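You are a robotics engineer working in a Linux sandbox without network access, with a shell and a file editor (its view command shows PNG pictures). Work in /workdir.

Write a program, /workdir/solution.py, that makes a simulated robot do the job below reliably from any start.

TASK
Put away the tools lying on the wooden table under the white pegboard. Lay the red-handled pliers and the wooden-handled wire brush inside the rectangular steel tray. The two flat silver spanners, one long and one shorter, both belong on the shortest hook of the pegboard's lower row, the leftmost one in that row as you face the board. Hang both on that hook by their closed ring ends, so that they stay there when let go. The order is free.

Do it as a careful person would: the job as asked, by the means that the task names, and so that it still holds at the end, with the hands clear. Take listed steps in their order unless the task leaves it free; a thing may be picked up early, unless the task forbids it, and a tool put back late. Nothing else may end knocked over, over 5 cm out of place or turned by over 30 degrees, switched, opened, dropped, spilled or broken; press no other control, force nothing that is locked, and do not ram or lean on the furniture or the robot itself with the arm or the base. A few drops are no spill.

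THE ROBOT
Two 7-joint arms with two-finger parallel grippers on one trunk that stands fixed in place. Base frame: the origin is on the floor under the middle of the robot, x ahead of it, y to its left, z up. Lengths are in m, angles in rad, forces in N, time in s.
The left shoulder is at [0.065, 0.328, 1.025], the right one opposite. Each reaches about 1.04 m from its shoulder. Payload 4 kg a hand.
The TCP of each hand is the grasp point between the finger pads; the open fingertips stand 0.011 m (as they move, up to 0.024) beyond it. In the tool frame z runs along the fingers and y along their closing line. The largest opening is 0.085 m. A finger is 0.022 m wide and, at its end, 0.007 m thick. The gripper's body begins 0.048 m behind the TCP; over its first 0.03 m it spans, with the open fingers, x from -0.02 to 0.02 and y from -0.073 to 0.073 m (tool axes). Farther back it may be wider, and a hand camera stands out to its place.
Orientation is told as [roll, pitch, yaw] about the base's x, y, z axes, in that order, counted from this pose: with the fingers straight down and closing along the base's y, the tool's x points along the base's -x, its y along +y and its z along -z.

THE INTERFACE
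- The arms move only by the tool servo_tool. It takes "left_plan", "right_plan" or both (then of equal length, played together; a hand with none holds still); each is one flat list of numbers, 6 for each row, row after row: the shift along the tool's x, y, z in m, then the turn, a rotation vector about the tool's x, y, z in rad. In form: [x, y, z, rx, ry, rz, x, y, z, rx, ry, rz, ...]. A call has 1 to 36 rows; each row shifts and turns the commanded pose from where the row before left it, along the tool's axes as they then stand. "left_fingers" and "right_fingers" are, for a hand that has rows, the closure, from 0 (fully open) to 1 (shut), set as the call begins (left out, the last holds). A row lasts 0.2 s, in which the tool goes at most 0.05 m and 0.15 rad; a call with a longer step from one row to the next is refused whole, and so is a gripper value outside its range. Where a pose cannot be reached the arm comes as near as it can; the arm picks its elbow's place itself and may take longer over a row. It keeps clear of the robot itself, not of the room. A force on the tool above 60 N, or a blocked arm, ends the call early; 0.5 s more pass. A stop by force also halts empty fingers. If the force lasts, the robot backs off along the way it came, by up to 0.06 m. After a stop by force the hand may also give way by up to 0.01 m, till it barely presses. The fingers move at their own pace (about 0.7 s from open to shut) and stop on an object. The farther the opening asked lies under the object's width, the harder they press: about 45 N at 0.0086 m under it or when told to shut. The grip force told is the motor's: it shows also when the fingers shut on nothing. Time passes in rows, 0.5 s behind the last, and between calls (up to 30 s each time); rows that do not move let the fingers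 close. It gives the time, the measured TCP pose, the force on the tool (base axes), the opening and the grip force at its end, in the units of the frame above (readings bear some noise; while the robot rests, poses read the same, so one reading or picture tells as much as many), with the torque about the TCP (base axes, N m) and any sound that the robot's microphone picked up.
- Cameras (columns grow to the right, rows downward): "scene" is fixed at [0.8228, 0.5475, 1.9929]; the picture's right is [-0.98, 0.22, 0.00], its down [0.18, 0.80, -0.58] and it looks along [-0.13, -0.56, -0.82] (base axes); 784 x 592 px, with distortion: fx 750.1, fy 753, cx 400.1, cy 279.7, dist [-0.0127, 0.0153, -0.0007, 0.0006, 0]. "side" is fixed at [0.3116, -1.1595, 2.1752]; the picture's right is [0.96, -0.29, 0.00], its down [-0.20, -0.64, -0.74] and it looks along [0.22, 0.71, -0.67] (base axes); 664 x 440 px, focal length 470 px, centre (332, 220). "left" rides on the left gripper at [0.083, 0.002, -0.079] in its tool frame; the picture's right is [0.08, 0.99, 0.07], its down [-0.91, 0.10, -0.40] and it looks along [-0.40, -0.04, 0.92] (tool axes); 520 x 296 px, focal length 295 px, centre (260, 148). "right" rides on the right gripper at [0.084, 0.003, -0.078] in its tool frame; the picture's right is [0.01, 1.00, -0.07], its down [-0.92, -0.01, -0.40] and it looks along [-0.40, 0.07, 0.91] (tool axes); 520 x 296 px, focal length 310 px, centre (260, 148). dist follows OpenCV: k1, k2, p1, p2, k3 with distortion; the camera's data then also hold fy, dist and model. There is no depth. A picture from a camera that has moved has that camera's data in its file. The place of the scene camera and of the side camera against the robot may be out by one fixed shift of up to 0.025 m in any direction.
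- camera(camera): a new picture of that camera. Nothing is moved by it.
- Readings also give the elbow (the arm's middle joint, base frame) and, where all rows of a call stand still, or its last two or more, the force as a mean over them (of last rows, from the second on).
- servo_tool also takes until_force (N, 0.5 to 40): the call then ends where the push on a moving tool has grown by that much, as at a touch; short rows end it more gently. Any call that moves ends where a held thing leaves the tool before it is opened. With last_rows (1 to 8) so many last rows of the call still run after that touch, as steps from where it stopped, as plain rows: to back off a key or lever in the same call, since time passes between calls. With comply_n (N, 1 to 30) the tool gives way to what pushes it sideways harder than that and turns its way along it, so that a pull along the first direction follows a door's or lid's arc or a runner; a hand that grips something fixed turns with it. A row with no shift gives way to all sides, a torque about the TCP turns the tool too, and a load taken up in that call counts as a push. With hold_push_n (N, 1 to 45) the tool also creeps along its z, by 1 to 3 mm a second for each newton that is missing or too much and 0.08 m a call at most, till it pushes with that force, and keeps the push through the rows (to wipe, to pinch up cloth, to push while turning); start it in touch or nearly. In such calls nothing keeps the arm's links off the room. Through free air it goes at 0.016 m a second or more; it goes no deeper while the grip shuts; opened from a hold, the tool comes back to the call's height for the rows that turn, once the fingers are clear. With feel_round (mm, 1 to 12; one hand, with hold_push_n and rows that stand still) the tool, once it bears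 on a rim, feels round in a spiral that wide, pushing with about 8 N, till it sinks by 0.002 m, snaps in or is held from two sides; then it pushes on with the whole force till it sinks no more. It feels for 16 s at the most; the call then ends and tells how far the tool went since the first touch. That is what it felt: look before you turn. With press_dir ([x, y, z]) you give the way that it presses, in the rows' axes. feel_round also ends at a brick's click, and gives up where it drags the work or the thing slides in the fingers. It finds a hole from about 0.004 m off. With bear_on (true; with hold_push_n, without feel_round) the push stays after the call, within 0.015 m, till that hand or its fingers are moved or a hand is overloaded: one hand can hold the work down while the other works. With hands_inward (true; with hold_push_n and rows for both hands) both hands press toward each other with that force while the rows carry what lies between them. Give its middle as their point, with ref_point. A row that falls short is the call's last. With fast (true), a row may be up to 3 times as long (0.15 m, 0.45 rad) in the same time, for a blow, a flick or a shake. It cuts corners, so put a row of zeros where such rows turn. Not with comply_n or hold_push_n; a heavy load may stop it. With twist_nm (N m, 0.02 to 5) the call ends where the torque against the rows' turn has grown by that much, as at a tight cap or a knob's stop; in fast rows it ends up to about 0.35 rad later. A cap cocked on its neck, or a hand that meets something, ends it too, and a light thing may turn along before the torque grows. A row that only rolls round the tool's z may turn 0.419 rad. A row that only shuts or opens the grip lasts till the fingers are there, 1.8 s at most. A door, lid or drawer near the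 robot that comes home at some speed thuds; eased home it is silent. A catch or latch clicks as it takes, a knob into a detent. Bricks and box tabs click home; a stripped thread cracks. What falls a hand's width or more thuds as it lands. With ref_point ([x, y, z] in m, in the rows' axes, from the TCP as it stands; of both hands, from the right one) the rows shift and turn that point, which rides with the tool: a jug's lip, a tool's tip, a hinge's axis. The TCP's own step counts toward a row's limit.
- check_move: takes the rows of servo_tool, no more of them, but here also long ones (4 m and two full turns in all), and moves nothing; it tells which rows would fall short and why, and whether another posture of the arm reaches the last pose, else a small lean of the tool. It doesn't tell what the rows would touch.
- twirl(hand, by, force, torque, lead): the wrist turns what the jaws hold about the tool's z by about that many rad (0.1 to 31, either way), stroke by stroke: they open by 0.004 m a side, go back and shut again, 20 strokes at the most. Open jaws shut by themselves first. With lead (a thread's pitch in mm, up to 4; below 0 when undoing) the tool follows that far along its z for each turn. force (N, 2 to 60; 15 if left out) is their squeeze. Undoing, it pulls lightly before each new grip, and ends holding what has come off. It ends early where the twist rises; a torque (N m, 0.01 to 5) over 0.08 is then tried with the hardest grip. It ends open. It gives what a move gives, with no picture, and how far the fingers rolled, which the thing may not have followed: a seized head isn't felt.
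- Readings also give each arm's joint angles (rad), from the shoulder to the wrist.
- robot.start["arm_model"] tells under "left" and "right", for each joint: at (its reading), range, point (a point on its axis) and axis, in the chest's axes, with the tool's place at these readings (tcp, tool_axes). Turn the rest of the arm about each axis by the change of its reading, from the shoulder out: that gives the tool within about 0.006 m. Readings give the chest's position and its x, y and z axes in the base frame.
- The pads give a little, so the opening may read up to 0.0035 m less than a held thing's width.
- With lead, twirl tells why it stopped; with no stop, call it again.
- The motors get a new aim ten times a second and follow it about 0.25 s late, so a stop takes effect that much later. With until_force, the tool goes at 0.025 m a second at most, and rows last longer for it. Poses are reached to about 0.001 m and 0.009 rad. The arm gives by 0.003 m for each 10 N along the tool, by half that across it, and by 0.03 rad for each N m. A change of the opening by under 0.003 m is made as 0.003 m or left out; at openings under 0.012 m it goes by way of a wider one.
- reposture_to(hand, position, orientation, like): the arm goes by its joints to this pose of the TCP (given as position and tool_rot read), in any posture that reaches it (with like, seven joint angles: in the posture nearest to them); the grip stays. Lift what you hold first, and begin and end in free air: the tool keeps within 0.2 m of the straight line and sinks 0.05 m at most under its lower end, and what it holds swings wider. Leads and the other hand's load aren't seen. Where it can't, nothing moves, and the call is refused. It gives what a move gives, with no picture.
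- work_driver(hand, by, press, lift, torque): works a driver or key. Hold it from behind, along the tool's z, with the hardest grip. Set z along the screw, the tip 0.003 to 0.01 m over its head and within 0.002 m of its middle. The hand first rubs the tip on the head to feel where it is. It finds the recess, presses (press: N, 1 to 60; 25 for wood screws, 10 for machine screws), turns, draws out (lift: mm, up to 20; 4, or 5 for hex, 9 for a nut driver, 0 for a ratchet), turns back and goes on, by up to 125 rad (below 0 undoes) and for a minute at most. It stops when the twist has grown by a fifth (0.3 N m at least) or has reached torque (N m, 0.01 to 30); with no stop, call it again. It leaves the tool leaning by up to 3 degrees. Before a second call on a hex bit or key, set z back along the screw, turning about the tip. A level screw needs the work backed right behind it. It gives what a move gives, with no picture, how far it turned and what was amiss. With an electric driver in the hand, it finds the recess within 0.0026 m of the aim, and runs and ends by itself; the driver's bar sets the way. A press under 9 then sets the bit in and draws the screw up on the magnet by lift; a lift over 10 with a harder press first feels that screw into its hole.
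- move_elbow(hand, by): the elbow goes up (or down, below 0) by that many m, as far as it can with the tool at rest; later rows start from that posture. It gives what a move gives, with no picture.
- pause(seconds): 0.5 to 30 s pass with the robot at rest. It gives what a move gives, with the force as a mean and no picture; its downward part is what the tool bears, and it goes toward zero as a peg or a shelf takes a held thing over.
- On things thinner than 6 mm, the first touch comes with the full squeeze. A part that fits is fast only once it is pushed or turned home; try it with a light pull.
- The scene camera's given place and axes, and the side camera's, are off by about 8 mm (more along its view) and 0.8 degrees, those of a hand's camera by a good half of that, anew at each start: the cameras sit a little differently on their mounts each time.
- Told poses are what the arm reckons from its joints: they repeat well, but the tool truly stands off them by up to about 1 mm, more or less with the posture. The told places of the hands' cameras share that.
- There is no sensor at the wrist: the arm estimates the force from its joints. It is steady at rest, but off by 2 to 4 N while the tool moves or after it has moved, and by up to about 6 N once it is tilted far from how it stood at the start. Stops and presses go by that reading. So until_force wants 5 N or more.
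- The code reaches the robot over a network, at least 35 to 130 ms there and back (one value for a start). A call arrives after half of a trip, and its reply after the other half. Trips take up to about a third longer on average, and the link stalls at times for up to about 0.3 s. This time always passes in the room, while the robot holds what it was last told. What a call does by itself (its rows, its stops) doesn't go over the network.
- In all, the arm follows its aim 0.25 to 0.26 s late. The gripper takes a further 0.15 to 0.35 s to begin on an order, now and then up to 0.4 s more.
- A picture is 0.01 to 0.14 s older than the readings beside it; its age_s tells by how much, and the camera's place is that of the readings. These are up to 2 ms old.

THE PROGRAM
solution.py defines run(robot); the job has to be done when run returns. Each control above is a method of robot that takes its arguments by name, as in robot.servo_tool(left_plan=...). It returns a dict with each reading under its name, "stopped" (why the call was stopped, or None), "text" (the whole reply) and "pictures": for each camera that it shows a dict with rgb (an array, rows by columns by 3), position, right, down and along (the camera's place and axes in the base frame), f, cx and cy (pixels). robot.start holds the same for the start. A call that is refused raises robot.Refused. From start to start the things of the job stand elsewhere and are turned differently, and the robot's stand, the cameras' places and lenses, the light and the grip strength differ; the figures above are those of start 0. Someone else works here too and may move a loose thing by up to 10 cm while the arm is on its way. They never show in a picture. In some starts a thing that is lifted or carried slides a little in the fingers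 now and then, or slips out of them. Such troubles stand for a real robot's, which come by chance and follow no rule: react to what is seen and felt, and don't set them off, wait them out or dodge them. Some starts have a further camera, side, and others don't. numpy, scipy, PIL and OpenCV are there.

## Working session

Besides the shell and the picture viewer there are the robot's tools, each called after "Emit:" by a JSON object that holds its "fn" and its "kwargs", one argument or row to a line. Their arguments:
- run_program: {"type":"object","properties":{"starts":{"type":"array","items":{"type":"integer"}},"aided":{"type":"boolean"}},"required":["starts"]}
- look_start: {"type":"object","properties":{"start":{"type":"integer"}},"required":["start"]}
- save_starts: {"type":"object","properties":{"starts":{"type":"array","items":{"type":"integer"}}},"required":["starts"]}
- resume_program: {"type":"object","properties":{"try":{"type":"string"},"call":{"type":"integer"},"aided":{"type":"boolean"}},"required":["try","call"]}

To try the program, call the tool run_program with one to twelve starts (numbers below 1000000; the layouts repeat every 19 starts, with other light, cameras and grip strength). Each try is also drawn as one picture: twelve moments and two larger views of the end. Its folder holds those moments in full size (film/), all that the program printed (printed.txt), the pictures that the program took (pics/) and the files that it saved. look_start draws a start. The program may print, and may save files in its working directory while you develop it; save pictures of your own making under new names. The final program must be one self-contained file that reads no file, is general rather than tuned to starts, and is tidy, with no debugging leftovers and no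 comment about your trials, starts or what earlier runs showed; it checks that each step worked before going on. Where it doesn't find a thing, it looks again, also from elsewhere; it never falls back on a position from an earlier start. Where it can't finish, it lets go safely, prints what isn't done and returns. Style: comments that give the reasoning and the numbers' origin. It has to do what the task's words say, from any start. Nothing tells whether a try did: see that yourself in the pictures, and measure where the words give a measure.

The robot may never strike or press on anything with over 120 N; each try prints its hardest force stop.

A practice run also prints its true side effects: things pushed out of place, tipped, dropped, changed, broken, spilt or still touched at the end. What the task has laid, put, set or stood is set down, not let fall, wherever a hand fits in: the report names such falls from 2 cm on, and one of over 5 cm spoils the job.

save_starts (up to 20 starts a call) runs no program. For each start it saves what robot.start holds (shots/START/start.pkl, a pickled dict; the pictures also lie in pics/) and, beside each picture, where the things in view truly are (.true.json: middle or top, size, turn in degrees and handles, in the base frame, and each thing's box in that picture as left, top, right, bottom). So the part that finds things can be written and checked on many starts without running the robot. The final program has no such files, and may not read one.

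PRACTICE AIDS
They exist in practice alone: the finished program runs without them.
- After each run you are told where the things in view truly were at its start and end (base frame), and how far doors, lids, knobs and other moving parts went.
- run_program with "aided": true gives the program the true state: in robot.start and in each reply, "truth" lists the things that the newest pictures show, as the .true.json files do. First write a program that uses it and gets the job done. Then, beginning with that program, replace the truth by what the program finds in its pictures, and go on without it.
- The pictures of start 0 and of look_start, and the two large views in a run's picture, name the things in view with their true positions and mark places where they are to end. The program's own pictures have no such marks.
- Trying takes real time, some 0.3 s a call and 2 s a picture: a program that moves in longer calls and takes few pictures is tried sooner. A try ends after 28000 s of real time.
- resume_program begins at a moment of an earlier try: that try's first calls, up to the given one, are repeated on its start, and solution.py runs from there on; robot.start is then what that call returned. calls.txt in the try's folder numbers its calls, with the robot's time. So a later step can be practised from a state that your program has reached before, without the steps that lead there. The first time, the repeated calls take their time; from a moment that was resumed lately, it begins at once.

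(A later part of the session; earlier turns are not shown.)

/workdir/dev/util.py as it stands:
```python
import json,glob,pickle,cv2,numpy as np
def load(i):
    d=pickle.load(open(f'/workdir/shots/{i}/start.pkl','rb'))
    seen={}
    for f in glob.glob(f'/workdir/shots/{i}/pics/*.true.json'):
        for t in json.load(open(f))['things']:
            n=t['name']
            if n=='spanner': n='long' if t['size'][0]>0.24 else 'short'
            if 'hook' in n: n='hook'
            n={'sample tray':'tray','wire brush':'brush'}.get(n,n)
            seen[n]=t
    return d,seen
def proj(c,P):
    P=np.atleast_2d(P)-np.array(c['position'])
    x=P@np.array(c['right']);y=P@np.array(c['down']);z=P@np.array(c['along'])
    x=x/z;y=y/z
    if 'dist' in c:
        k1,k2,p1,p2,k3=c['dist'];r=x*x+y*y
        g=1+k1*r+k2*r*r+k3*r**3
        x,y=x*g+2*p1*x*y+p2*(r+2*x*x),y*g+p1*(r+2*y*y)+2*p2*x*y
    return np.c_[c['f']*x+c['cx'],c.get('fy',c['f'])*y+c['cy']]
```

View /workdir/dev/a.png

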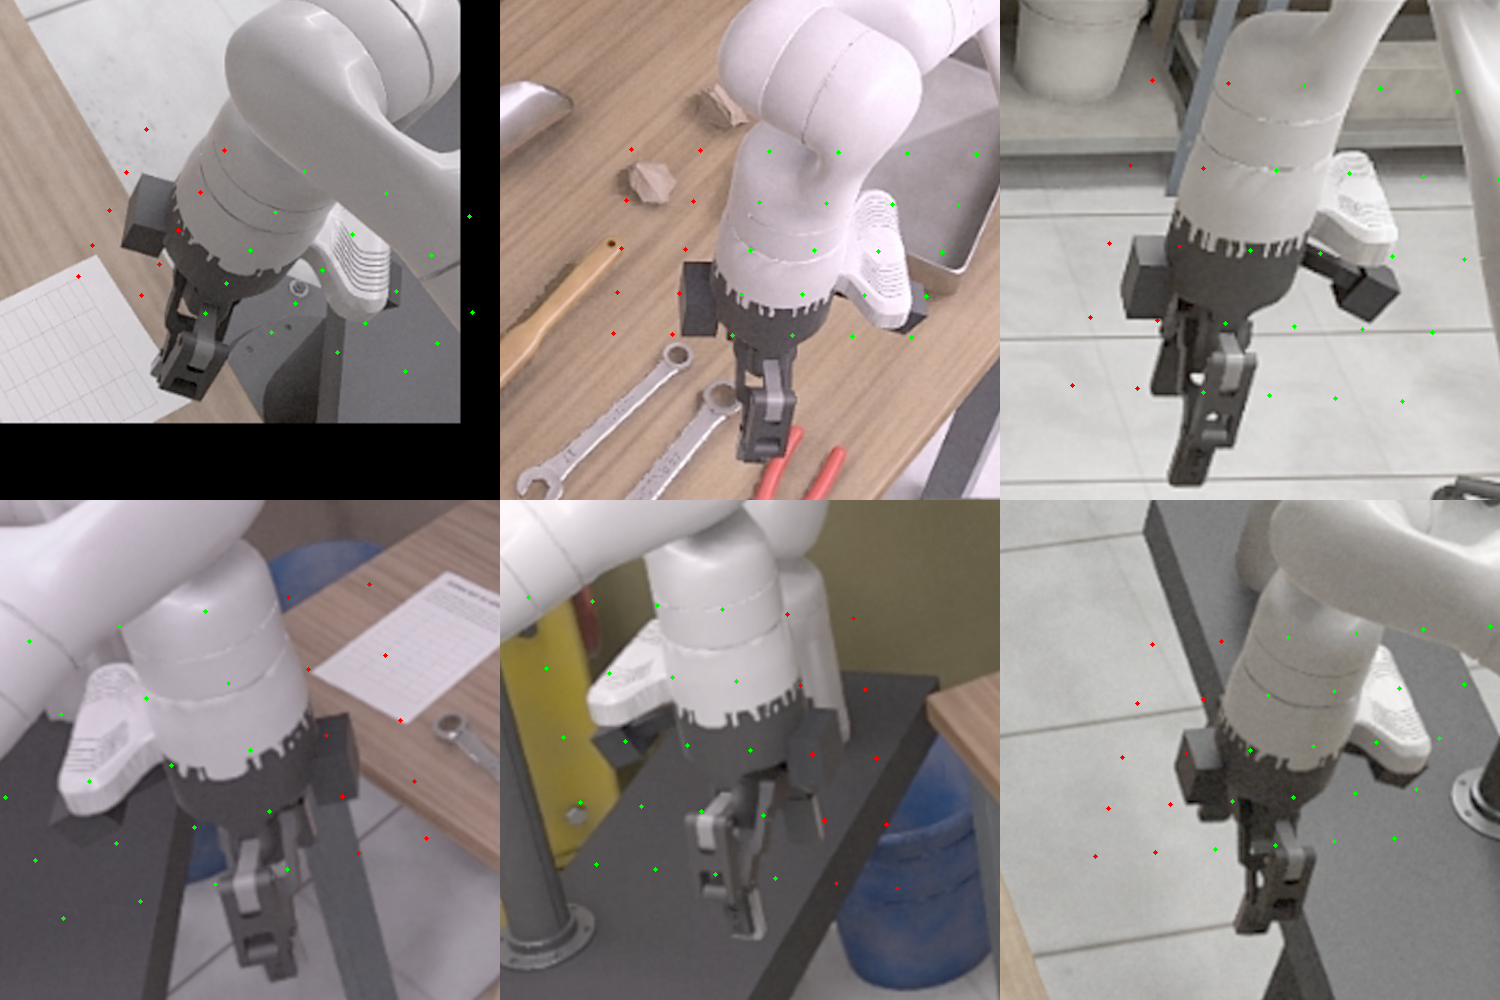

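```bash
mkdir -p /workdir/dev/parts; cd /workdir/dev; cat > parts/10_geom.py <<'E'
import warnings

import cv2
import numpy as np
from scipy import ndimage
from scipy.optimize import least_squares, minimize
from scipy.spatial import cKDTree
from scipy.spatial.transform import Rotation

# --------------------------------------------------------------------------------------
# Geometry. A pose is a 4 x 4 matrix in the base frame; lengths are in m, angles in rad.
# --------------------------------------------------------------------------------------

X, Y, Z = np.eye(3)
DEG = np.pi / 180
FINGERS_DOWN = np.diag([-1.0, 1.0, -1.0])  # the pose from which tool_rot is counted


def unit(v):
    return v / np.linalg.norm(v, axis=-1, keepdims=True)


def shift(x=0.0, y=0.0, z=0.0):
    """A translation, or a stack of them if given arrays."""
    xyz = np.stack(np.broadcast_arrays(x, y, z), -1)
    pose = np.tile(np.eye(4), xyz.shape[:-1] + (1, 1))
    pose[..., :3, 3] = xyz
    return pose


def turn(axis, angle):
    """A rotation about X, Y or Z, or a stack of them if given an array of angles."""
    i, j = (np.argmax(axis) + 1) % 3, (np.argmax(axis) + 2) % 3
    pose = np.tile(np.eye(4), np.shape(angle) + (1, 1))
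    pose[..., i, i] = pose[..., j, j] = np.cos(angle)
    pose[..., j, i] = np.sin(angle)
    pose[..., i, j] = -np.sin(angle)
    return pose


def pose_of(position, axes):
    pose = shift(*position)
    pose[:3, :3] = axes
    return pose


def nudge(v):
    """The pose of six numbers: a shift and a rotation vector."""
    return pose_of(v[:3], Rotation.from_rotvec(v[3:]).as_matrix())


def step_between(a, b):
    """The six numbers that lead from pose a to pose b, in a's axes."""
    d = np.linalg.inv(a) @ b
    return np.r_[d[:3, 3], Rotation.from_matrix(d[:3, :3]).as_rotvec()]


def place(pose, points):
    """Points (n x 3) given in a pose's axes, or in those of a stack of poses."""
    return np.asarray(points) @ np.swapaxes(pose[..., :3, :3], -1, -2) + pose[..., None, :3, 3]


def within(pose, points):
    """The inverse of place, for one pose and any array of points."""
    return (points - pose[:3, 3]) @ pose[:3, :3]


def heading(pose):
    return np.arctan2(pose[1, 0], pose[0, 0])


def lattice(*axes):
    """Every combination of the given values, one to a row."""
    return np.stack(np.meshgrid(*axes, indexing="ij"), -1).reshape(-1, len(axes))


E
cat > parts/20_kin.py <<'E'
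# --------------------------------------------------------------------------------------
# Kinematics. The hook and the tray lie at the limit of reach, so postures are chosen here
# rather than left to the arm.
# --------------------------------------------------------------------------------------

SWIVELS = np.arange(-80, 81, 20) * DEG  # of the elbow about the shoulder-wrist line; 0 is up


class Kinematics:
    """The arm as ball shoulder, hinge elbow and ball wrist. That neglects the links' side
    offsets of 6 mm, which is good enough to choose postures: the robot solves the exact
    pose itself."""

    def __init__(self, model, chest):
        # Turn all joints to zero: the arm then stands upright, with axes z y z y z y z.
        points = np.vstack([model["point"], model["tcp"]]) + chest
        axes = np.vstack([model["axis"], model["tool_axes"]])
        for i, angle in enumerate(model["at"]):
            back = Rotation.from_rotvec(-angle * unit(axes[i]))
            points[i:] = points[i] + back.apply(points[i:] - points[i])
            axes[i:] = back.apply(axes[i:])
        self.signs = np.sign([axes[i] @ (Y if i % 2 else Z) for i in range(7)])
        self.shoulder = np.r_[points[0, :2], points[1, 2]]
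        self.upper, self.fore, self.hand = np.diff(points[[1, 3, 5, 7], 2])
        self.flange = pose_of([0, 0, self.hand], np.round(axes[7:].T))
        self.low, self.high = np.array(model["range"]).T

    def forward(self, joints):
        """Tool pose, elbow and wrist for a posture or a stack of postures."""
        a = np.moveaxis(joints * self.signs, -1, 0)
        elbow = shift(*self.shoulder) @ turn(Z, a[0]) @ turn(Y, a[1]) @ shift(z=self.upper)
        wrist = elbow @ turn(Z, a[2]) @ turn(Y, a[3]) @ shift(z=self.fore)
        tool = wrist @ turn(Z, a[4]) @ turn(Y, a[5]) @ turn(Z, a[6]) @ self.flange
        return tool, elbow[..., :3, 3], wrist[..., :3, 3]

    def to_wrist(self, poses):
        return poses[..., :3, 3] - self.hand * poses[..., :3, 2] - self.shoulder

    def spare_reach(self, poses):
        return self.upper + self.fore - np.linalg.norm(self.to_wrist(poses), axis=-1)

    def inverse(self, poses):
        """Postures (... x choices x 7) for each swivel and both bends of the wrist."""
        wrist = self.to_wrist(poses)[..., None, :]
        span = np.linalg.norm(wrist, axis=-1, keepdims=True)
        out = wrist / span
        up = unit(Z - out * out[..., 2:])
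        along = np.clip((self.upper**2 - self.fore**2 + span**2) / (2 * span), 0, self.upper)
        aside = np.cos(SWIVELS)[:, None] * up + np.sin(SWIVELS)[:, None] * np.cross(out, up)
        elbow = along * out + np.sqrt(self.upper**2 - along**2) * aside

        def angles(v):
            flat = np.hypot(v[..., 0], v[..., 1])
            return np.arctan2(v[..., 1], v[..., 0]), np.arctan2(flat, v[..., 2])

        a1, a2 = angles(elbow)
        undo = turn(Y, -a2) @ turn(Z, -a1)
        a3, a4 = angles((undo[..., :3, :3] @ (wrist - elbow)[..., None])[..., 0])
        rest = turn(Y, -a4) @ turn(Z, -a3) @ undo @ poses[..., None, :, :]
        rest = rest @ np.linalg.inv(self.flange)
        a5, a6 = angles(rest[..., :3, 2])
        a7, _ = angles((turn(Y, -a6) @ turn(Z, -a5) @ rest)[..., :3, 0])
        one = np.stack([a1, a2, a3, a4, a5, a6, a7], -1)
        other = np.stack([a1, a2, a3, a4, a5 + np.pi, -a6, a7 + np.pi], -1)
        return (np.concatenate([one, other], -2) * self.signs + np.pi) % (2 * np.pi) - np.pi

    def follow(self, paths):
        """Postures (... x poses x choices x 7) along paths (... x poses x 4 x 4), and how
        awkward each choice is: infinite where it can't follow."""
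        joints = self.inverse(paths)
        room = np.minimum(joints - self.low, self.high - joints)
        cost = (np.clip(1 - room / 0.5, 0, None) ** 2).sum(-1) * 3
        # An upright upper arm is singular; joints 1 and 5 far from zero lead to long ways.
        cost += np.clip(1 - joints[..., 1] / 0.35, 0, None) * 2
        cost += 0.15 * joints[..., 0] ** 2 + 0.1 * joints[..., 4] ** 2
        cost += 0.5 * np.tile(SWIVELS, 2) ** 2
        cost[(room.min(-1) < 0.1) | (self.spare_reach(paths) < 0.006)[..., None]] = np.inf
        jump = np.abs(np.diff(joints, axis=-3)).max(axis=(-3, -1), initial=0)
        return joints, np.where(jump < 2.5, cost.max(-2) + 0.5 * jump**2, np.inf)

    def effort(self, paths):
        """The cost of the best choice for each of a stack of paths."""
        effort = np.full(len(paths), np.inf)
        near = np.flatnonzero(self.spare_reach(paths).min(-1) > 0)
        for batch in np.array_split(near, len(near) // 2000 + 1):
            effort[batch] = self.follow(paths[batch])[1].min(-1)
        return effort


E
cat > exparm.py <<'E'
import pickle,time
def truth(l):
    o={}
    for t in l:
        n=t['name']
        if n=='spanner': n='long' if t['size'][0]>0.24 else 'short'
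        if 'hook' in n: n='hook'
        o[{'sample tray':'tray','wire brush':'brush'}.get(n,n)]=t
    return o
LOG=[]
class A:
    def __init__(s,robot,h):
        s.r=robot;s.h=h;s.last=robot.start;s.kin=Kinematics(robot.start['arm_model'][h],robot.start['chest position'])
    @property
    def pose(s): return pose_of(s.last[s.h+'_position'],Rotation.from_euler('xyz',s.last[s.h+'_tool_rot']).as_matrix()@FINGERS_DOWN)
    @property
    def q(s): return np.array(s.last[s.h+'_joint angles'])
    def tell(s,P,tag=''):
        h=s.h;e=step_between(P,s.pose)
        print('%.1f'%s.last['t'],tag,h[0],s.last[h+'_position'],'e',np.round((s.pose-P)[:3,3]*1000,1).tolist(),np.round(e[3:]*1000).tolist(),'q',s.q.round(2).tolist(),'F',s.last[h+'_contact_force'],'w',s.last[h+'_width'],s.last[h+'_finger_force'],s.last['stopped'],[k+str(v) for k,v in s.last.items() if 'sound' in k or 'hear' in k])
    def rp(s,P,q):
        with warnings.catch_warnings():
            warnings.simplefilter('ignore');o=Rotation.from_matrix(P[:3,:3]@FINGERS_DOWN).as_euler('xyz')
        s.last=s.r.reposture_to(hand=s.h,position=P[:3,3].tolist(),orientation=o.tolist(),like=q.tolist())
    def joints(s,q,P=None):
        q=np.array(q,float);path=s.kin.forward(np.linspace(s.q,q,21))[0];p=path[:,:3,3]
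        dev=np.linalg.norm(p-np.linspace(p[0],p[-1],21),axis=1).max();sink=min(p[0,2],p[-1,2])-p[:,2].min()
        if dev>0.12 or sink>0.03:
            s.joints((s.q+q)/2);return s.joints(q,P)
        P=path[-1] if P is None else P
        s.rp(P,q);s.tell(P,'rp')
    def go(s,*path):
        j,c=s.kin.follow(np.array(path));c=c+0.03*((j[0]-s.q)**2).sum(-1);k=c.argmin()
        if not np.isfinite(c[k]): print('UNREACH');return False
        print('  cost %.2f'%c[k],j[0,k].round(2),j[-1,k].round(2));s.joints(j[0,k],path[0]);return True
    def line(s,*path,step=0.03,ang=0.1,grip=None,still=0,tag='ln',**kw):
        rows=[];at=s.pose
        for P in path:
            d=step_between(at,P);n=int(max(1,np.ceil(np.linalg.norm(d[:3])/step),np.ceil(np.linalg.norm(d[3:])/ang)))
            rows+=[step_between(nudge(d*k/n),nudge(d*(k+1)/n)) for k in range(n)];at=P
        rows+=[np.zeros(6)]*still
        if grip is not None: kw[s.h+'_fingers']=float(1-grip/0.085)
        for k in range(0,len(rows),36):
            s.last=s.r.servo_tool(**{s.h+'_plan':np.ravel(rows[k:k+36]).tolist()},**kw)
            if s.last['stopped']: break
        s.tell(at,tag)
    def pic(s,tag='',cam=None):
        cam=cam or s.h;r=s.r.camera(camera=cam);c=dict(r['pictures'][cam]);c['tag']=tag;c['cam']=cam;c['tool']=s.pose;c['width']=s.last[s.h+'_width']
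        c['truth']=truth(r.get('truth') or []);LOG.append(c);pickle.dump(LOG,open('log.pkl','wb'));return c
def mount(robot,h):
    c=robot.start['pictures'][h]
    return np.linalg.inv(A(robot,h).pose)@pose_of(c['position'],Rotation.from_matrix(np.c_[c['right'],c['down'],c['along']]).as_matrix())
def gaze(target,dist,az,el,roll=0):
    return shift(*target)@turn(Z,az)@turn(Y,np.pi/2-el)@turn(Z,roll-np.pi/2)@shift(z=-dist)
E
cat > e3.py <<'E'
def run(robot):
    T=truth(robot.start['truth']);a=A(robot,'left');M=np.linalg.inv(mount(robot,'left'))
    zt=T['tray']['foot_top_z'][0]
    H=shift(*T['hook']['top'])@turn(Z,(T['hook']['yaw']+90)*DEG)
    a.joints([0,0.1,0,1.4,0,1.5,1.57])
    lean=40*DEG
    for name,R,side,depth in (('long',0.017,-1,0.014),('short',0.0135,1,-0.006)):
        t=T[name];th=t['size'][2]
        # frame: origin under the ring's centre, x from the open end to the ring
        S=shift(*t['centre'][:2],zt)@turn(Z,t['yaw']*DEG+np.pi)@shift(t['size'][0]/2-R)
        G=S@shift(-0.09)@turn(Y,-lean)@turn(X,np.pi)@shift(0.011,0,-0.024)
        ring=np.linalg.inv(G)@S@shift(z=th/2)
        c=np.array(t['centre'])
        if a.go(gaze(c,0.22,heading(S)-np.pi/2,-85*DEG)@M) or a.go(gaze(c,0.22,heading(S)+np.pi/2,-85*DEG)@M): a.pic(name+' top')
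        a.line(shift(z=0.05)@a.pose)
        if not a.go(shift(z=0.15)@G,G): continue
        a.pic(name+' hover')
        a.line(shift(z=0.012)@G,grip=0.04,still=2);a.pic(name+' low')
        for z in (0.004,0.002,0,-0.002,-0.004): a.line(shift(z=z)@G,still=3,tag='z%.3f'%z)
        a.line(shift(z=0.012)@G,still=2)
        a.line(shift(z=-0.012)@G,step=0.0015,until_force=6,tag='touch');print(a.last['text'][:200])
        a.line(still=3)
        a.line(G,still=2)
        a.line(grip=0,still=6,tag='close');a.pic(name+' closed')
        a.line(shift(z=0.15)@G,still=2);print(a.pic(name+' lifted')['truth'].get(name))
        def at(x,z,el):
            return H@shift(x,side*0.012,z)@turn(Y,(el-90)*DEG)@np.linalg.inv(ring)
        path=[at(-0.12,0.03,42),at(-0.032,0.031,42),at(-0.0246,0.0155,42),at(-0.020,0.006,42),at(-0.015,-0.001,34),at(-0.008,-0.003,22),at(depth,-0.004,8)]
        if not a.go(*path): return
        a.pic(name+' pre')
        for P in path[1:]:
            a.line(P,step=0.01,ang=0.04,still=2);print(a.pic(name+' thread')['truth'].get(name))
        a.line(shift(z=-(R*0.64-0.003))@path[-1],step=0.002,still=2);a.pic(name+' seat')
        a.line(grip=0.03,still=5,tag='open');a.pic(name+' open')
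        a.line(a.pose@shift(z=-0.08),step=0.01);print(a.pic(name+' back')['truth'].get(name))
        a.go(gaze(H[:3,3]-0.05*Z,0.26,heading(H)+0.5,-0.2)@M);print(a.pic(name+' check')['truth'].get(name))
        a.line(a.pose@shift(z=-0.08))
E
cat parts/10_geom.py parts/20_kin.py exparm.py e3.py > ../solution.py; python3 -c "
import sys;sys.path.insert(0,'..')
from solution import *
from util import load
d,t=load(0)
for h in ('left','right'):
    K=Kinematics(d['arm_model'][h],d['chest position']);print(K.signs,K.upper,K.fore,K.hand,K.forward(np.array(d[h+'_joint angles']))[0].round(3).tolist())
    q=np.array([0.3,0.6,0.2,1.2,0.3,1,-1]);P=K.forward(q)[0];j,c=K.follow(P[None]);print(np.abs(K.forward(j)[0]-P).max(),j[0,c.argmin()])
"
```

```text
[-1.  1.  1.  1.  1.  1.  1.] 0.4207305486481052 0.3143750065698001 0.3095001872045531 [[-1.0, -0.001, -0.001, 0.37], [-0.001, 1.0, -0.0, 0.347], [0.001, -0.0, -1.0, 1.122], [0.0, 0.0, 0.0, 1.0]]
6.661338147750939e-16 [ 0.19239611  0.59392512  0.          1.2         0.44404301  1.02958969
 -1.08921984]
[ 1.  1. -1.  1. -1.  1. -1.] 0.420731783576779 0.3143448737635379 0.3095001995679143 [[-1.0, 0.003, -0.0, 0.373], [0.003, 1.0, -0.0, -0.346], [0.0, -0.0, -1.0, 1.122], [0.0, 0.0, 0.0, 1.0]]
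9.783840404509192e-16 [ 0.19240076  0.59392538  0.          1.2         0.44404451  1.0295914
 -1.08922475]
```

Emit:
{"fn": "run_program", "kwargs": {
  "starts": [8],
  "aided": true
}}

```text
start 8: the program crashed; ended at 43 s after 24 calls; force stops 0; side effects: spanner is still touched; picture: runs/007_start8/film.png
truly, at the start (base frame, m): pliers middle [0.557, 0.242, 0.768], turned 137.0 degrees; sample tray middle [0.858, 0.071, 0.783], turned -52.0 degrees; wire brush middle [0.594, 0.53, 0.781], turned -30.0 degrees; spanner middle [0.51, 0.393, 0.766], turned 125.0 degrees; bottom left pegboard hook top [0.626, 0.919, 1.423], turned -45.0 degrees; spanner middle [0.577, 0.412, 0.765], turned 121.0 degrees
truly, at the end (base frame, m): pliers middle [0.557, 0.242, 0.768], turned 137.0 degrees; sample tray middle [0.858, 0.071, 0.783], turned -52.0 degrees; wire brush middle [0.594, 0.53, 0.781], turned -30.0 degrees; spanner middle [0.44, 0.814, 1.052], turned -150.0 degrees; bottom left pegboard hook top [0.626, 0.919, 1.423], turned -45.0 degrees; spanner middle [0.577, 0.412, 0.765], turned 121.0 degrees; sieve with pan middle [0.557, 0.867, 0.82], turned -12.0 degrees; intake form middle [0.305, 0.612, 0.761], its own corners [[0.18, 0.581, 0.761], [0.292, 0.484, 0.761], [0.429, 0.643, 0.761], [0.317, 0.74, 0.761]], 100% lying open; chippings beaker middle [0.7, 0.606, 0.821], turned 126.0 degrees
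ft_j
28.9 ln l [0.5205, 0.3788, 0.7849] e [0.0, 0.0, 0.0] [0.0, -0.0, -0.0] q [-0.65, 0.81, -0.14, 2.0, -1.18, 0.65, 2.59] F [0.2, 2.2, 0.3] w 0.0409 0.1 None []
30.1 ln l [0.5198, 0.3781, 0.7862] e [-0.5, -0.2, -0.3] [-2.0, 2.0, 3.0] q [-0.65, 0.8, -0.14, 2.0, -1.17, 0.66, 2.58] F [0.4, 2.2, 0.0] w 0.0409 0.0 None []
32.3 close l [0.5199, 0.3782, 0.7862] e [0.1, 0.1, 0.0] [1.0, 0.0, 2.0] q [-0.65, 0.8, -0.14, 2.0, -1.17, 0.66, 2.58] F [0.9, 2.8, -0.3] w 0.0223 24.9 None []
34.6 ln l [0.5208, 0.3776, 0.9365] e [0.5, -0.7, 0.0] [2.0, -3.0, -0.0] q [-0.58, 0.46, -0.04, 1.92, -0.89, 0.93, 2.11] F [0.3, 0.6, -3.2] w 0.0223 24.8 None []
{'name': 'spanner', 'centre': [0.51, 0.392, 0.916], 'size': [0.264, 0.051, 0.014], 'yaw': 126.0, 'tilt': 2, 'foot_top_z': [0.905, 0.927], 'handles': [[0.51, 0.393, 0.916]]}
  cost 1.32 [ 0.51  0.44  1.86  1.71  1.21 -0.59 -1.61] [-0.31  0.9   0.92  1.46 -0.21 -1.11 -0.58]
38.8 rp l [0.4738, 0.6298, 0.907] e [-0.1, -0.1, -0.4] [0.0, 3.0, -0.0] q [-0.29, 0.45, 0.46, 1.88, -0.38, 0.55, 1.2] F [0.3, -0.5, -4.2] w 0.0223 25.0 None []
42.4 rp l [0.4613, 0.8128, 1.0698] e [0.1, -0.5, -0.3] [4.0, 2.0, 0.0] q [0.0, 0.43, 0.95, 1.84, 0.13, 0.16, 0.29] F [0.6, 0.6, -0.8] w 0.0223 25.2 None []
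Traceback (most recent call last):
  File "solution.py", line 248, in run
    if not a.go(*path): return
           ~~~~^^^^^^^
  File "solution.py", line 200, in go
    print('  cost %.2f'%c[k],j[0,k].round(2),j[-1,k].round(2));s.joints(j[0,k],path[0]);return True
                                                               ~~~~~~~~^^^^^^^^^^^^^^^^
  File "solution.py", line 194, in joints
    s.joints((s.q+q)/2);return s.joints(q,P)
                               ~~~~~~~~^^^^^
  File "solution.py", line 196, in joints
    s.rp(P,q);s.tell(P,'rp')
    ~~~~^^^^^
  File "solution.py", line 189, in rp
    s.last=s.r.reposture_to(hand=s.h,position=P[:3,3].tolist(),orientation=o.tolist(),like=q.tolist())
           ~~~~~~~~~~~~~~~~^^^^^^^^^^^^^^^^^^^^^^^^^^^^^^^^^^^^^^^^^^^^^^^^^^^^^^^^^^^^^^^^^^^^^^^^^^^
Refused: it found no way there; nothing moved
```

```bash
cd /workdir; grep -E "^[0-9]|cost|stop|touch" runs/007_start8/printed.txt | sed 's/ q \[[^]]*\]//' | cut -c1-230 | head -24; cd dev; cat > show.py <<'E'
import sys,pickle,cv2,numpy as np,glob
L=pickle.load(open(glob.glob(f'/workdir/runs/{sys.argv[1]}_*/log.pkl')[0],'rb'))
idx=eval(sys.argv[2]) if len(sys.argv)>2 else range(len(L))
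n=int(sys.argv[3]) if len(sys.argv)>3 else 3
ims=[]
for k in idx:
    im=cv2.resize(L[k]['rgb'][...,::-1].copy(),(520,296));cv2.putText(im,f"{k} {L[k].get('tag','')}",(5,20),0,.6,(0,0,255),1);ims.append(im)
while len(ims)%n: ims.append(ims[0]*0)
cv2.imwrite('/workdir/dev/a.png',np.vstack([np.hstack(ims[k:k+n]) for k in range(0,len(ims),n)]))
E
python3 show.py 007
```

```text
5.6 rp l [0.4599, 0.3297, 1.1593] e [0.6, -0.3, 0.0] [-4.0, -0.0, -2.0] F [-1.1, 0.9, 0.4] w 0.0853 0.0 None []
  cost 1.37 [-0.42  1.06 -0.4   0.88  0.11  1.8   2.74] [-0.42  1.06 -0.4   0.88  0.11  1.8   2.74]
9.8 rp l [0.5451, 0.4182, 0.8764] e [0.4, 0.2, -0.2] [-1.0, 0.0, -3.0] F [1.5, 1.4, -0.5] w 0.0853 0.1 None []
10.8 ln l [0.5448, 0.418, 0.9265] e [-0.3, -0.2, 0.1] [1.0, -2.0, -2.0] F [-1.1, 2.5, -1.2] w 0.0853 0.0 None []
  cost 0.50 [-0.55  0.46  0.    1.92 -0.91  0.95  2.13] [-0.55  0.79  0.    2.01 -1.24  0.74  2.63]
14.8 rp l [0.5202, 0.3789, 0.9365] e [-0.1, 0.6, 0.0] [0.0, 2.0, -0.0] F [2.8, 2.4, -1.5] w 0.0853 0.1 None []
16.9 ln l [0.5197, 0.3773, 0.7979] e [-0.6, -1.0, -0.6] [1.0, -0.0, -4.0] F [2.2, 2.2, 1.4] w 0.0409 0.1 None []
18.4 z0.004 l [0.5206, 0.3789, 0.7912] e [0.3, 0.6, 0.7] [-4.0, -0.0, 3.0] F [1.9, 2.6, 0.9] w 0.0409 0.0 None []
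19.8 z0.002 l [0.5203, 0.378, 0.7878] e [-0.0, -0.3, -0.7] [-4.0, -0.0, 3.0] F [2.8, 2.5, 1.4] w 0.0409 0.1 None []
21.2 z0.000 l [0.5204, 0.3783, 0.7868] e [0.1, 0.0, 0.3] [7.0, -5.0, -0.0] F [2.7, 1.5, 1.1] w 0.0409 0.1 None []
22.6 z-0.002 l [0.5204, 0.3786, 0.785] e [0.1, 0.3, 0.5] [1.0, -0.0, -4.0] F [1.4, 1.1, 2.2] w 0.0409 0.1 None []
24.0 z-0.004 l [0.5206, 0.3786, 0.7849] e [0.3, 0.3, 2.4] [-2.0, 4.0, 3.0] F [0.7, 2.6, 7.6] w 0.0409 0.7 None []
25.2 ln l [0.5198, 0.3775, 0.7953] e [-0.5, -0.8, -3.2] [-2.0, 2.0, 3.0] F [1.7, 1.0, -0.8] w 0.0409 0.1 None []
27.7 touch l [0.5205, 0.3788, 0.7849] e [0.2, 0.5, 10.4] [3.0, 2.0, -4.0] F [0.2, 2.3, 0.7] w 0.0409 0.1 stopped in row 9 (left hand): the force on the tool changed by as much as was asked; the commanded pose now lies on the row's
28.9 ln l [0.5205, 0.3788, 0.7849] e [0.0, 0.0, 0.0] [0.0, -0.0, -0.0] F [0.2, 2.2, 0.3] w 0.0409 0.1 None []
30.1 ln l [0.5198, 0.3781, 0.7862] e [-0.5, -0.2, -0.3] [-2.0, 2.0, 3.0] F [0.4, 2.2, 0.0] w 0.0409 0.0 None []
32.3 close l [0.5199, 0.3782, 0.7862] e [0.1, 0.1, 0.0] [1.0, 0.0, 2.0] F [0.9, 2.8, -0.3] w 0.0223 24.9 None []
34.6 ln l [0.5208, 0.3776, 0.9365] e [0.5, -0.7, 0.0] [2.0, -3.0, -0.0] F [0.3, 0.6, -3.2] w 0.0223 24.8 None []
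  cost 1.32 [ 0.51  0.44  1.86  1.71  1.21 -0.59 -1.61] [-0.31  0.9   0.92  1.46 -0.21 -1.11 -0.58]
38.8 rp l [0.4738, 0.6298, 0.907] e [-0.1, -0.1, -0.4] [0.0, 3.0, -0.0] F [0.3, -0.5, -4.2] w 0.0223 25.0 None []
42.4 rp l [0.4613, 0.8128, 1.0698] e [0.1, -0.5, -0.3] [4.0, 2.0, 0.0] F [0.6, 0.6, -0.8] w 0.0223 25.2 None []
    print('  cost %.2f'%c[k],j[0,k].round(2),j[-1,k].round(2));s.joints(j[0,k],path[0]);return True
```

View /workdir/dev/a.png

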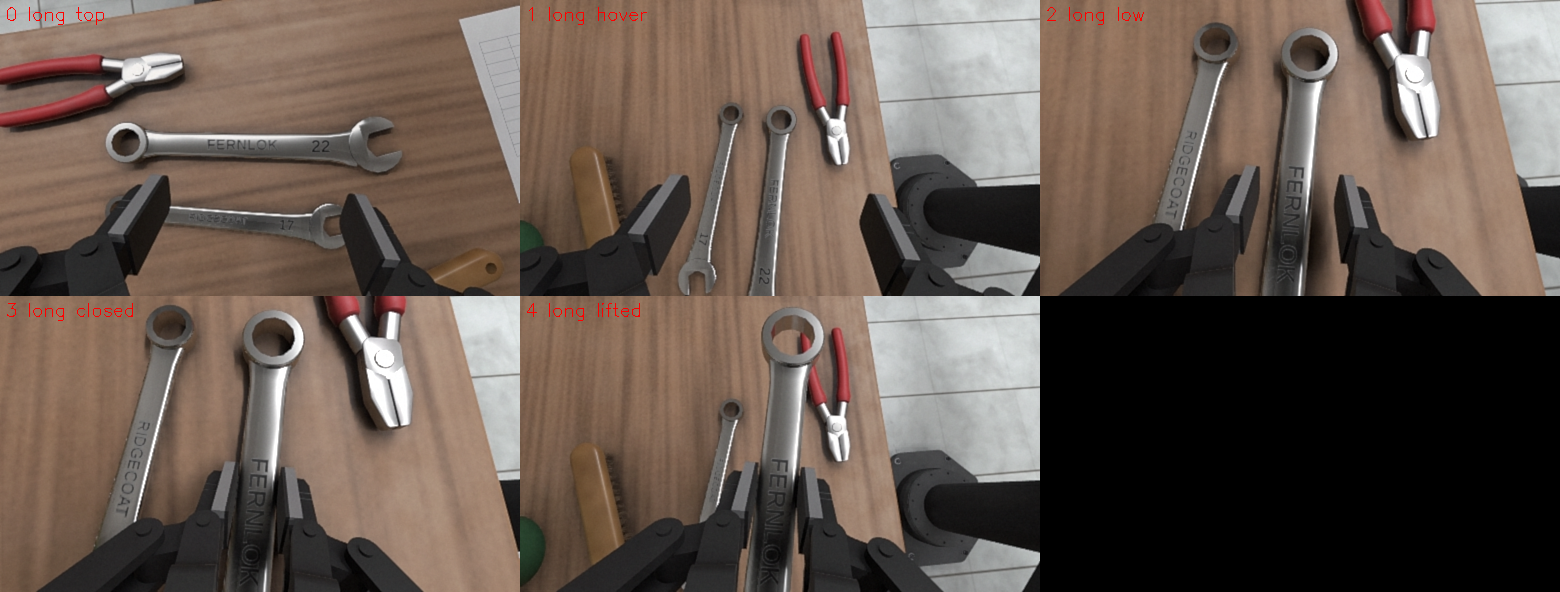

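```bash
cd /workdir/dev; grep -m1 "touch l" ../runs/007_start8/printed.txt | cut -c150-600; python3 - <<'E'
s=open('exparm.py').read()
s=s.replace("def joints(s,q,P=None):","def joints(s,q,P=None,depth=0):")
s=s.replace("        s.rp(P,q);s.tell(P,'rp')\n","""        try: s.rp(P,q);s.tell(P,'rp');s.cmd=P
        except s.r.Refused as e:
            print('REFUSED',e,s.q,q.round(2),'dev',dev,sink)
            if depth>=2: return s.line(P)
            s.joints((s.q+q)/2,None,depth+1);s.joints(q,P,depth+1)
""")
s=s.replace("rows=[];at=s.pose","rows=[];at=getattr(s,'cmd',s.pose)")
s=s.replace("        s.tell(at,tag)","        s.tell(at,tag);s.cmd=s.pose if s.last['stopped'] or np.linalg.norm(step_between(at,s.pose)[:3])>0.008 else at")
open('exparm.py','w').write(s)
E
cat parts/10_geom.py parts/20_kin.py exparm.py e3.py > ../solution.py
```

```text
.1 stopped in row 9 (left hand): the force on the tool changed by as much as was asked; the commanded pose now lies on the row's line, as far along as the tool got []
```

Emit:
{"fn": "run_program", "kwargs": {
  "starts": [8],
  "aided": true
}}

```text
start 8: the program ran to its end; ended at 150 s after 94 calls; force stops 0; side effects: none; picture: runs/008_start8/film.png
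truly, at the start (base frame, m): pliers middle [0.557, 0.242, 0.768], turned 137.0 degrees; sample tray middle [0.858, 0.071, 0.783], turned -52.0 degrees; wire brush middle [0.594, 0.53, 0.781], turned -30.0 degrees; spanner middle [0.51, 0.393, 0.766], turned 125.0 degrees; bottom left pegboard hook top [0.626, 0.919, 1.423], turned -45.0 degrees; spanner middle [0.577, 0.412, 0.765], turned 121.0 degrees
truly, at the end (base frame, m): pliers middle [0.557, 0.242, 0.768], turned 137.0 degrees; sample tray middle [0.858, 0.071, 0.783], turned -52.0 degrees; wire brush middle [0.594, 0.53, 0.781], turned -30.0 degrees; spanner middle [0.509, 0.392, 0.766], turned 126.0 degrees; bottom left pegboard hook top [0.626, 0.919, 1.423], turned -45.0 degrees; spanner middle [0.56, 0.884, 0.86], turned -61.0 degrees; paint brush middle [0.762, 0.804, 1.521], turned -135.0 degrees
.11, -0.64, -1.62] F [2.2, -1.4, 3.9] w 0.0177 25.1 None []
{'name': 'spanner', 'centre': [0.563, 0.871, 1.352], 'size': [0.215, 0.039, 0.011], 'yaw': -131.0, 'tilt': 63, 'foot_top_z': [1.253, 1.451], 'handles': [[0.562, 0.871, 1.351]]}
130.3 ln l [0.5575, 0.8677, 1.3528] e [0.6, 0.9, 0.1] [-2.0, -2.0, 1.0] q [0.01, 0.67, 1.51, 1.63, 0.67, -0.78, -1.35] F [2.0, 0.5, 1.6] w 0.0177 24.6 None []
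{'name': 'spanner', 'centre': [0.574, 0.883, 1.337], 'size': [0.215, 0.039, 0.011], 'yaw': -130.0, 'tilt': 74, 'foot_top_z': [1.232, 1.443], 'handles': [[0.573, 0.883, 1.337]]}
132.7 ln l [0.5739, 0.8834, 1.3375] e [0.8, 0.3, -0.0] [2.0, -1.0, -2.0] q [-0.07, 0.9, 1.5, 1.66, 0.2, -0.97, -1.2] F [1.8, 0.0, 1.6] w 0.017 24.7 None []
{'name': 'spanner', 'centre': [0.593, 0.901, 1.325], 'size': [0.215, 0.039, 0.011], 'yaw': -120.0, 'tilt': 87, 'foot_top_z': [1.217, 1.433], 'handles': [[0.592, 0.901, 1.324]]}
135.2 ln l [0.5899, 0.9004, 1.3258] e [0.1, 0.7, 0.1] [-3.0, -2.0, 0.0] q [-0.17, 1.12, 1.44, 1.56, -0.26, -1.09, -1.07] F [2.1, 1.1, 3.1] w 0.017 25.3 None []
{'name': 'spanner', 'centre': [0.611, 0.919, 1.32], 'size': [0.215, 0.039, 0.011], 'yaw': 42.0, 'tilt': 101, 'foot_top_z': [1.213, 1.426], 'handles': [[0.61, 0.92, 1.319]]}
136.9 ln l [0.59, 0.8999, 1.3204] e [0.2, 0.2, 0.3] [-3.0, -2.0, 0.0] q [-0.17, 1.13, 1.45, 1.57, -0.28, -1.09, -1.08] F [3.5, 1.5, 4.2] w 0.017 24.5 None []
139.1 open l [0.59, 0.9, 1.3205] e [0.2, 0.3, 0.4] [-3.0, -2.0, 0.0] q [-0.17, 1.13, 1.45, 1.57, -0.28, -1.09, -1.08] F [4.0, 0.2, 3.1] w 0.0295 0.1 None ['heardthud, thud']
141.4 ln l [0.5425, 0.8519, 1.2782] e [0.7, -0.3, -0.0] [-2.0, 0.0, -1.0] q [-0.09, 1.15, 1.45, 1.86, -0.3, -1.3, -1.11] F [2.9, 0.8, 3.1] w 0.0295 0.1 None []
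{'name': 'spanner', 'centre': [0.56, 0.884, 0.86], 'size': [0.215, 0.039, 0.011], 'yaw': -61.0, 'tilt': 162, 'foot_top_z': [0.822, 0.899], 'handles': [[0.562, 0.883, 0.86]]}
  cost 0.34 [-0.35  0.42  0.    1.59 -0.95 -1.14  0.99] [-0.35  0.42  0.    1.59 -0.95 -1.14  0.99]
148.3 rp l [0.5824, 0.7674, 1.3709] e [0.2, -0.4, -0.4] [-3.0, -0.0, -3.0] q [-0.33, 0.42, 0.04, 1.59, -0.96, -1.12, 0.97] F [1.4, 0.7, 4.1] w 0.0295 0.1 None []
{'name': 'spanner', 'centre': [0.56, 0.884, 0.86], 'size': [0.215, 0.039, 0.011], 'yaw': -61.0, 'tilt': 162, 'foot_top_z': [0.822, 0.899], 'handles': [[0.562, 0.883, 0.86]]}
149.7 ln l [0.5573, 0.6948, 1.3467] e [-0.4, -0.4, -0.1] [-2.0, 0.0, 0.0] q [-0.21, 0.35, 0.0, 1.78, -1.0, -1.31, 0.95] F [1.7, 1.1, 2.4] w 0.0295 0.1 None []
```

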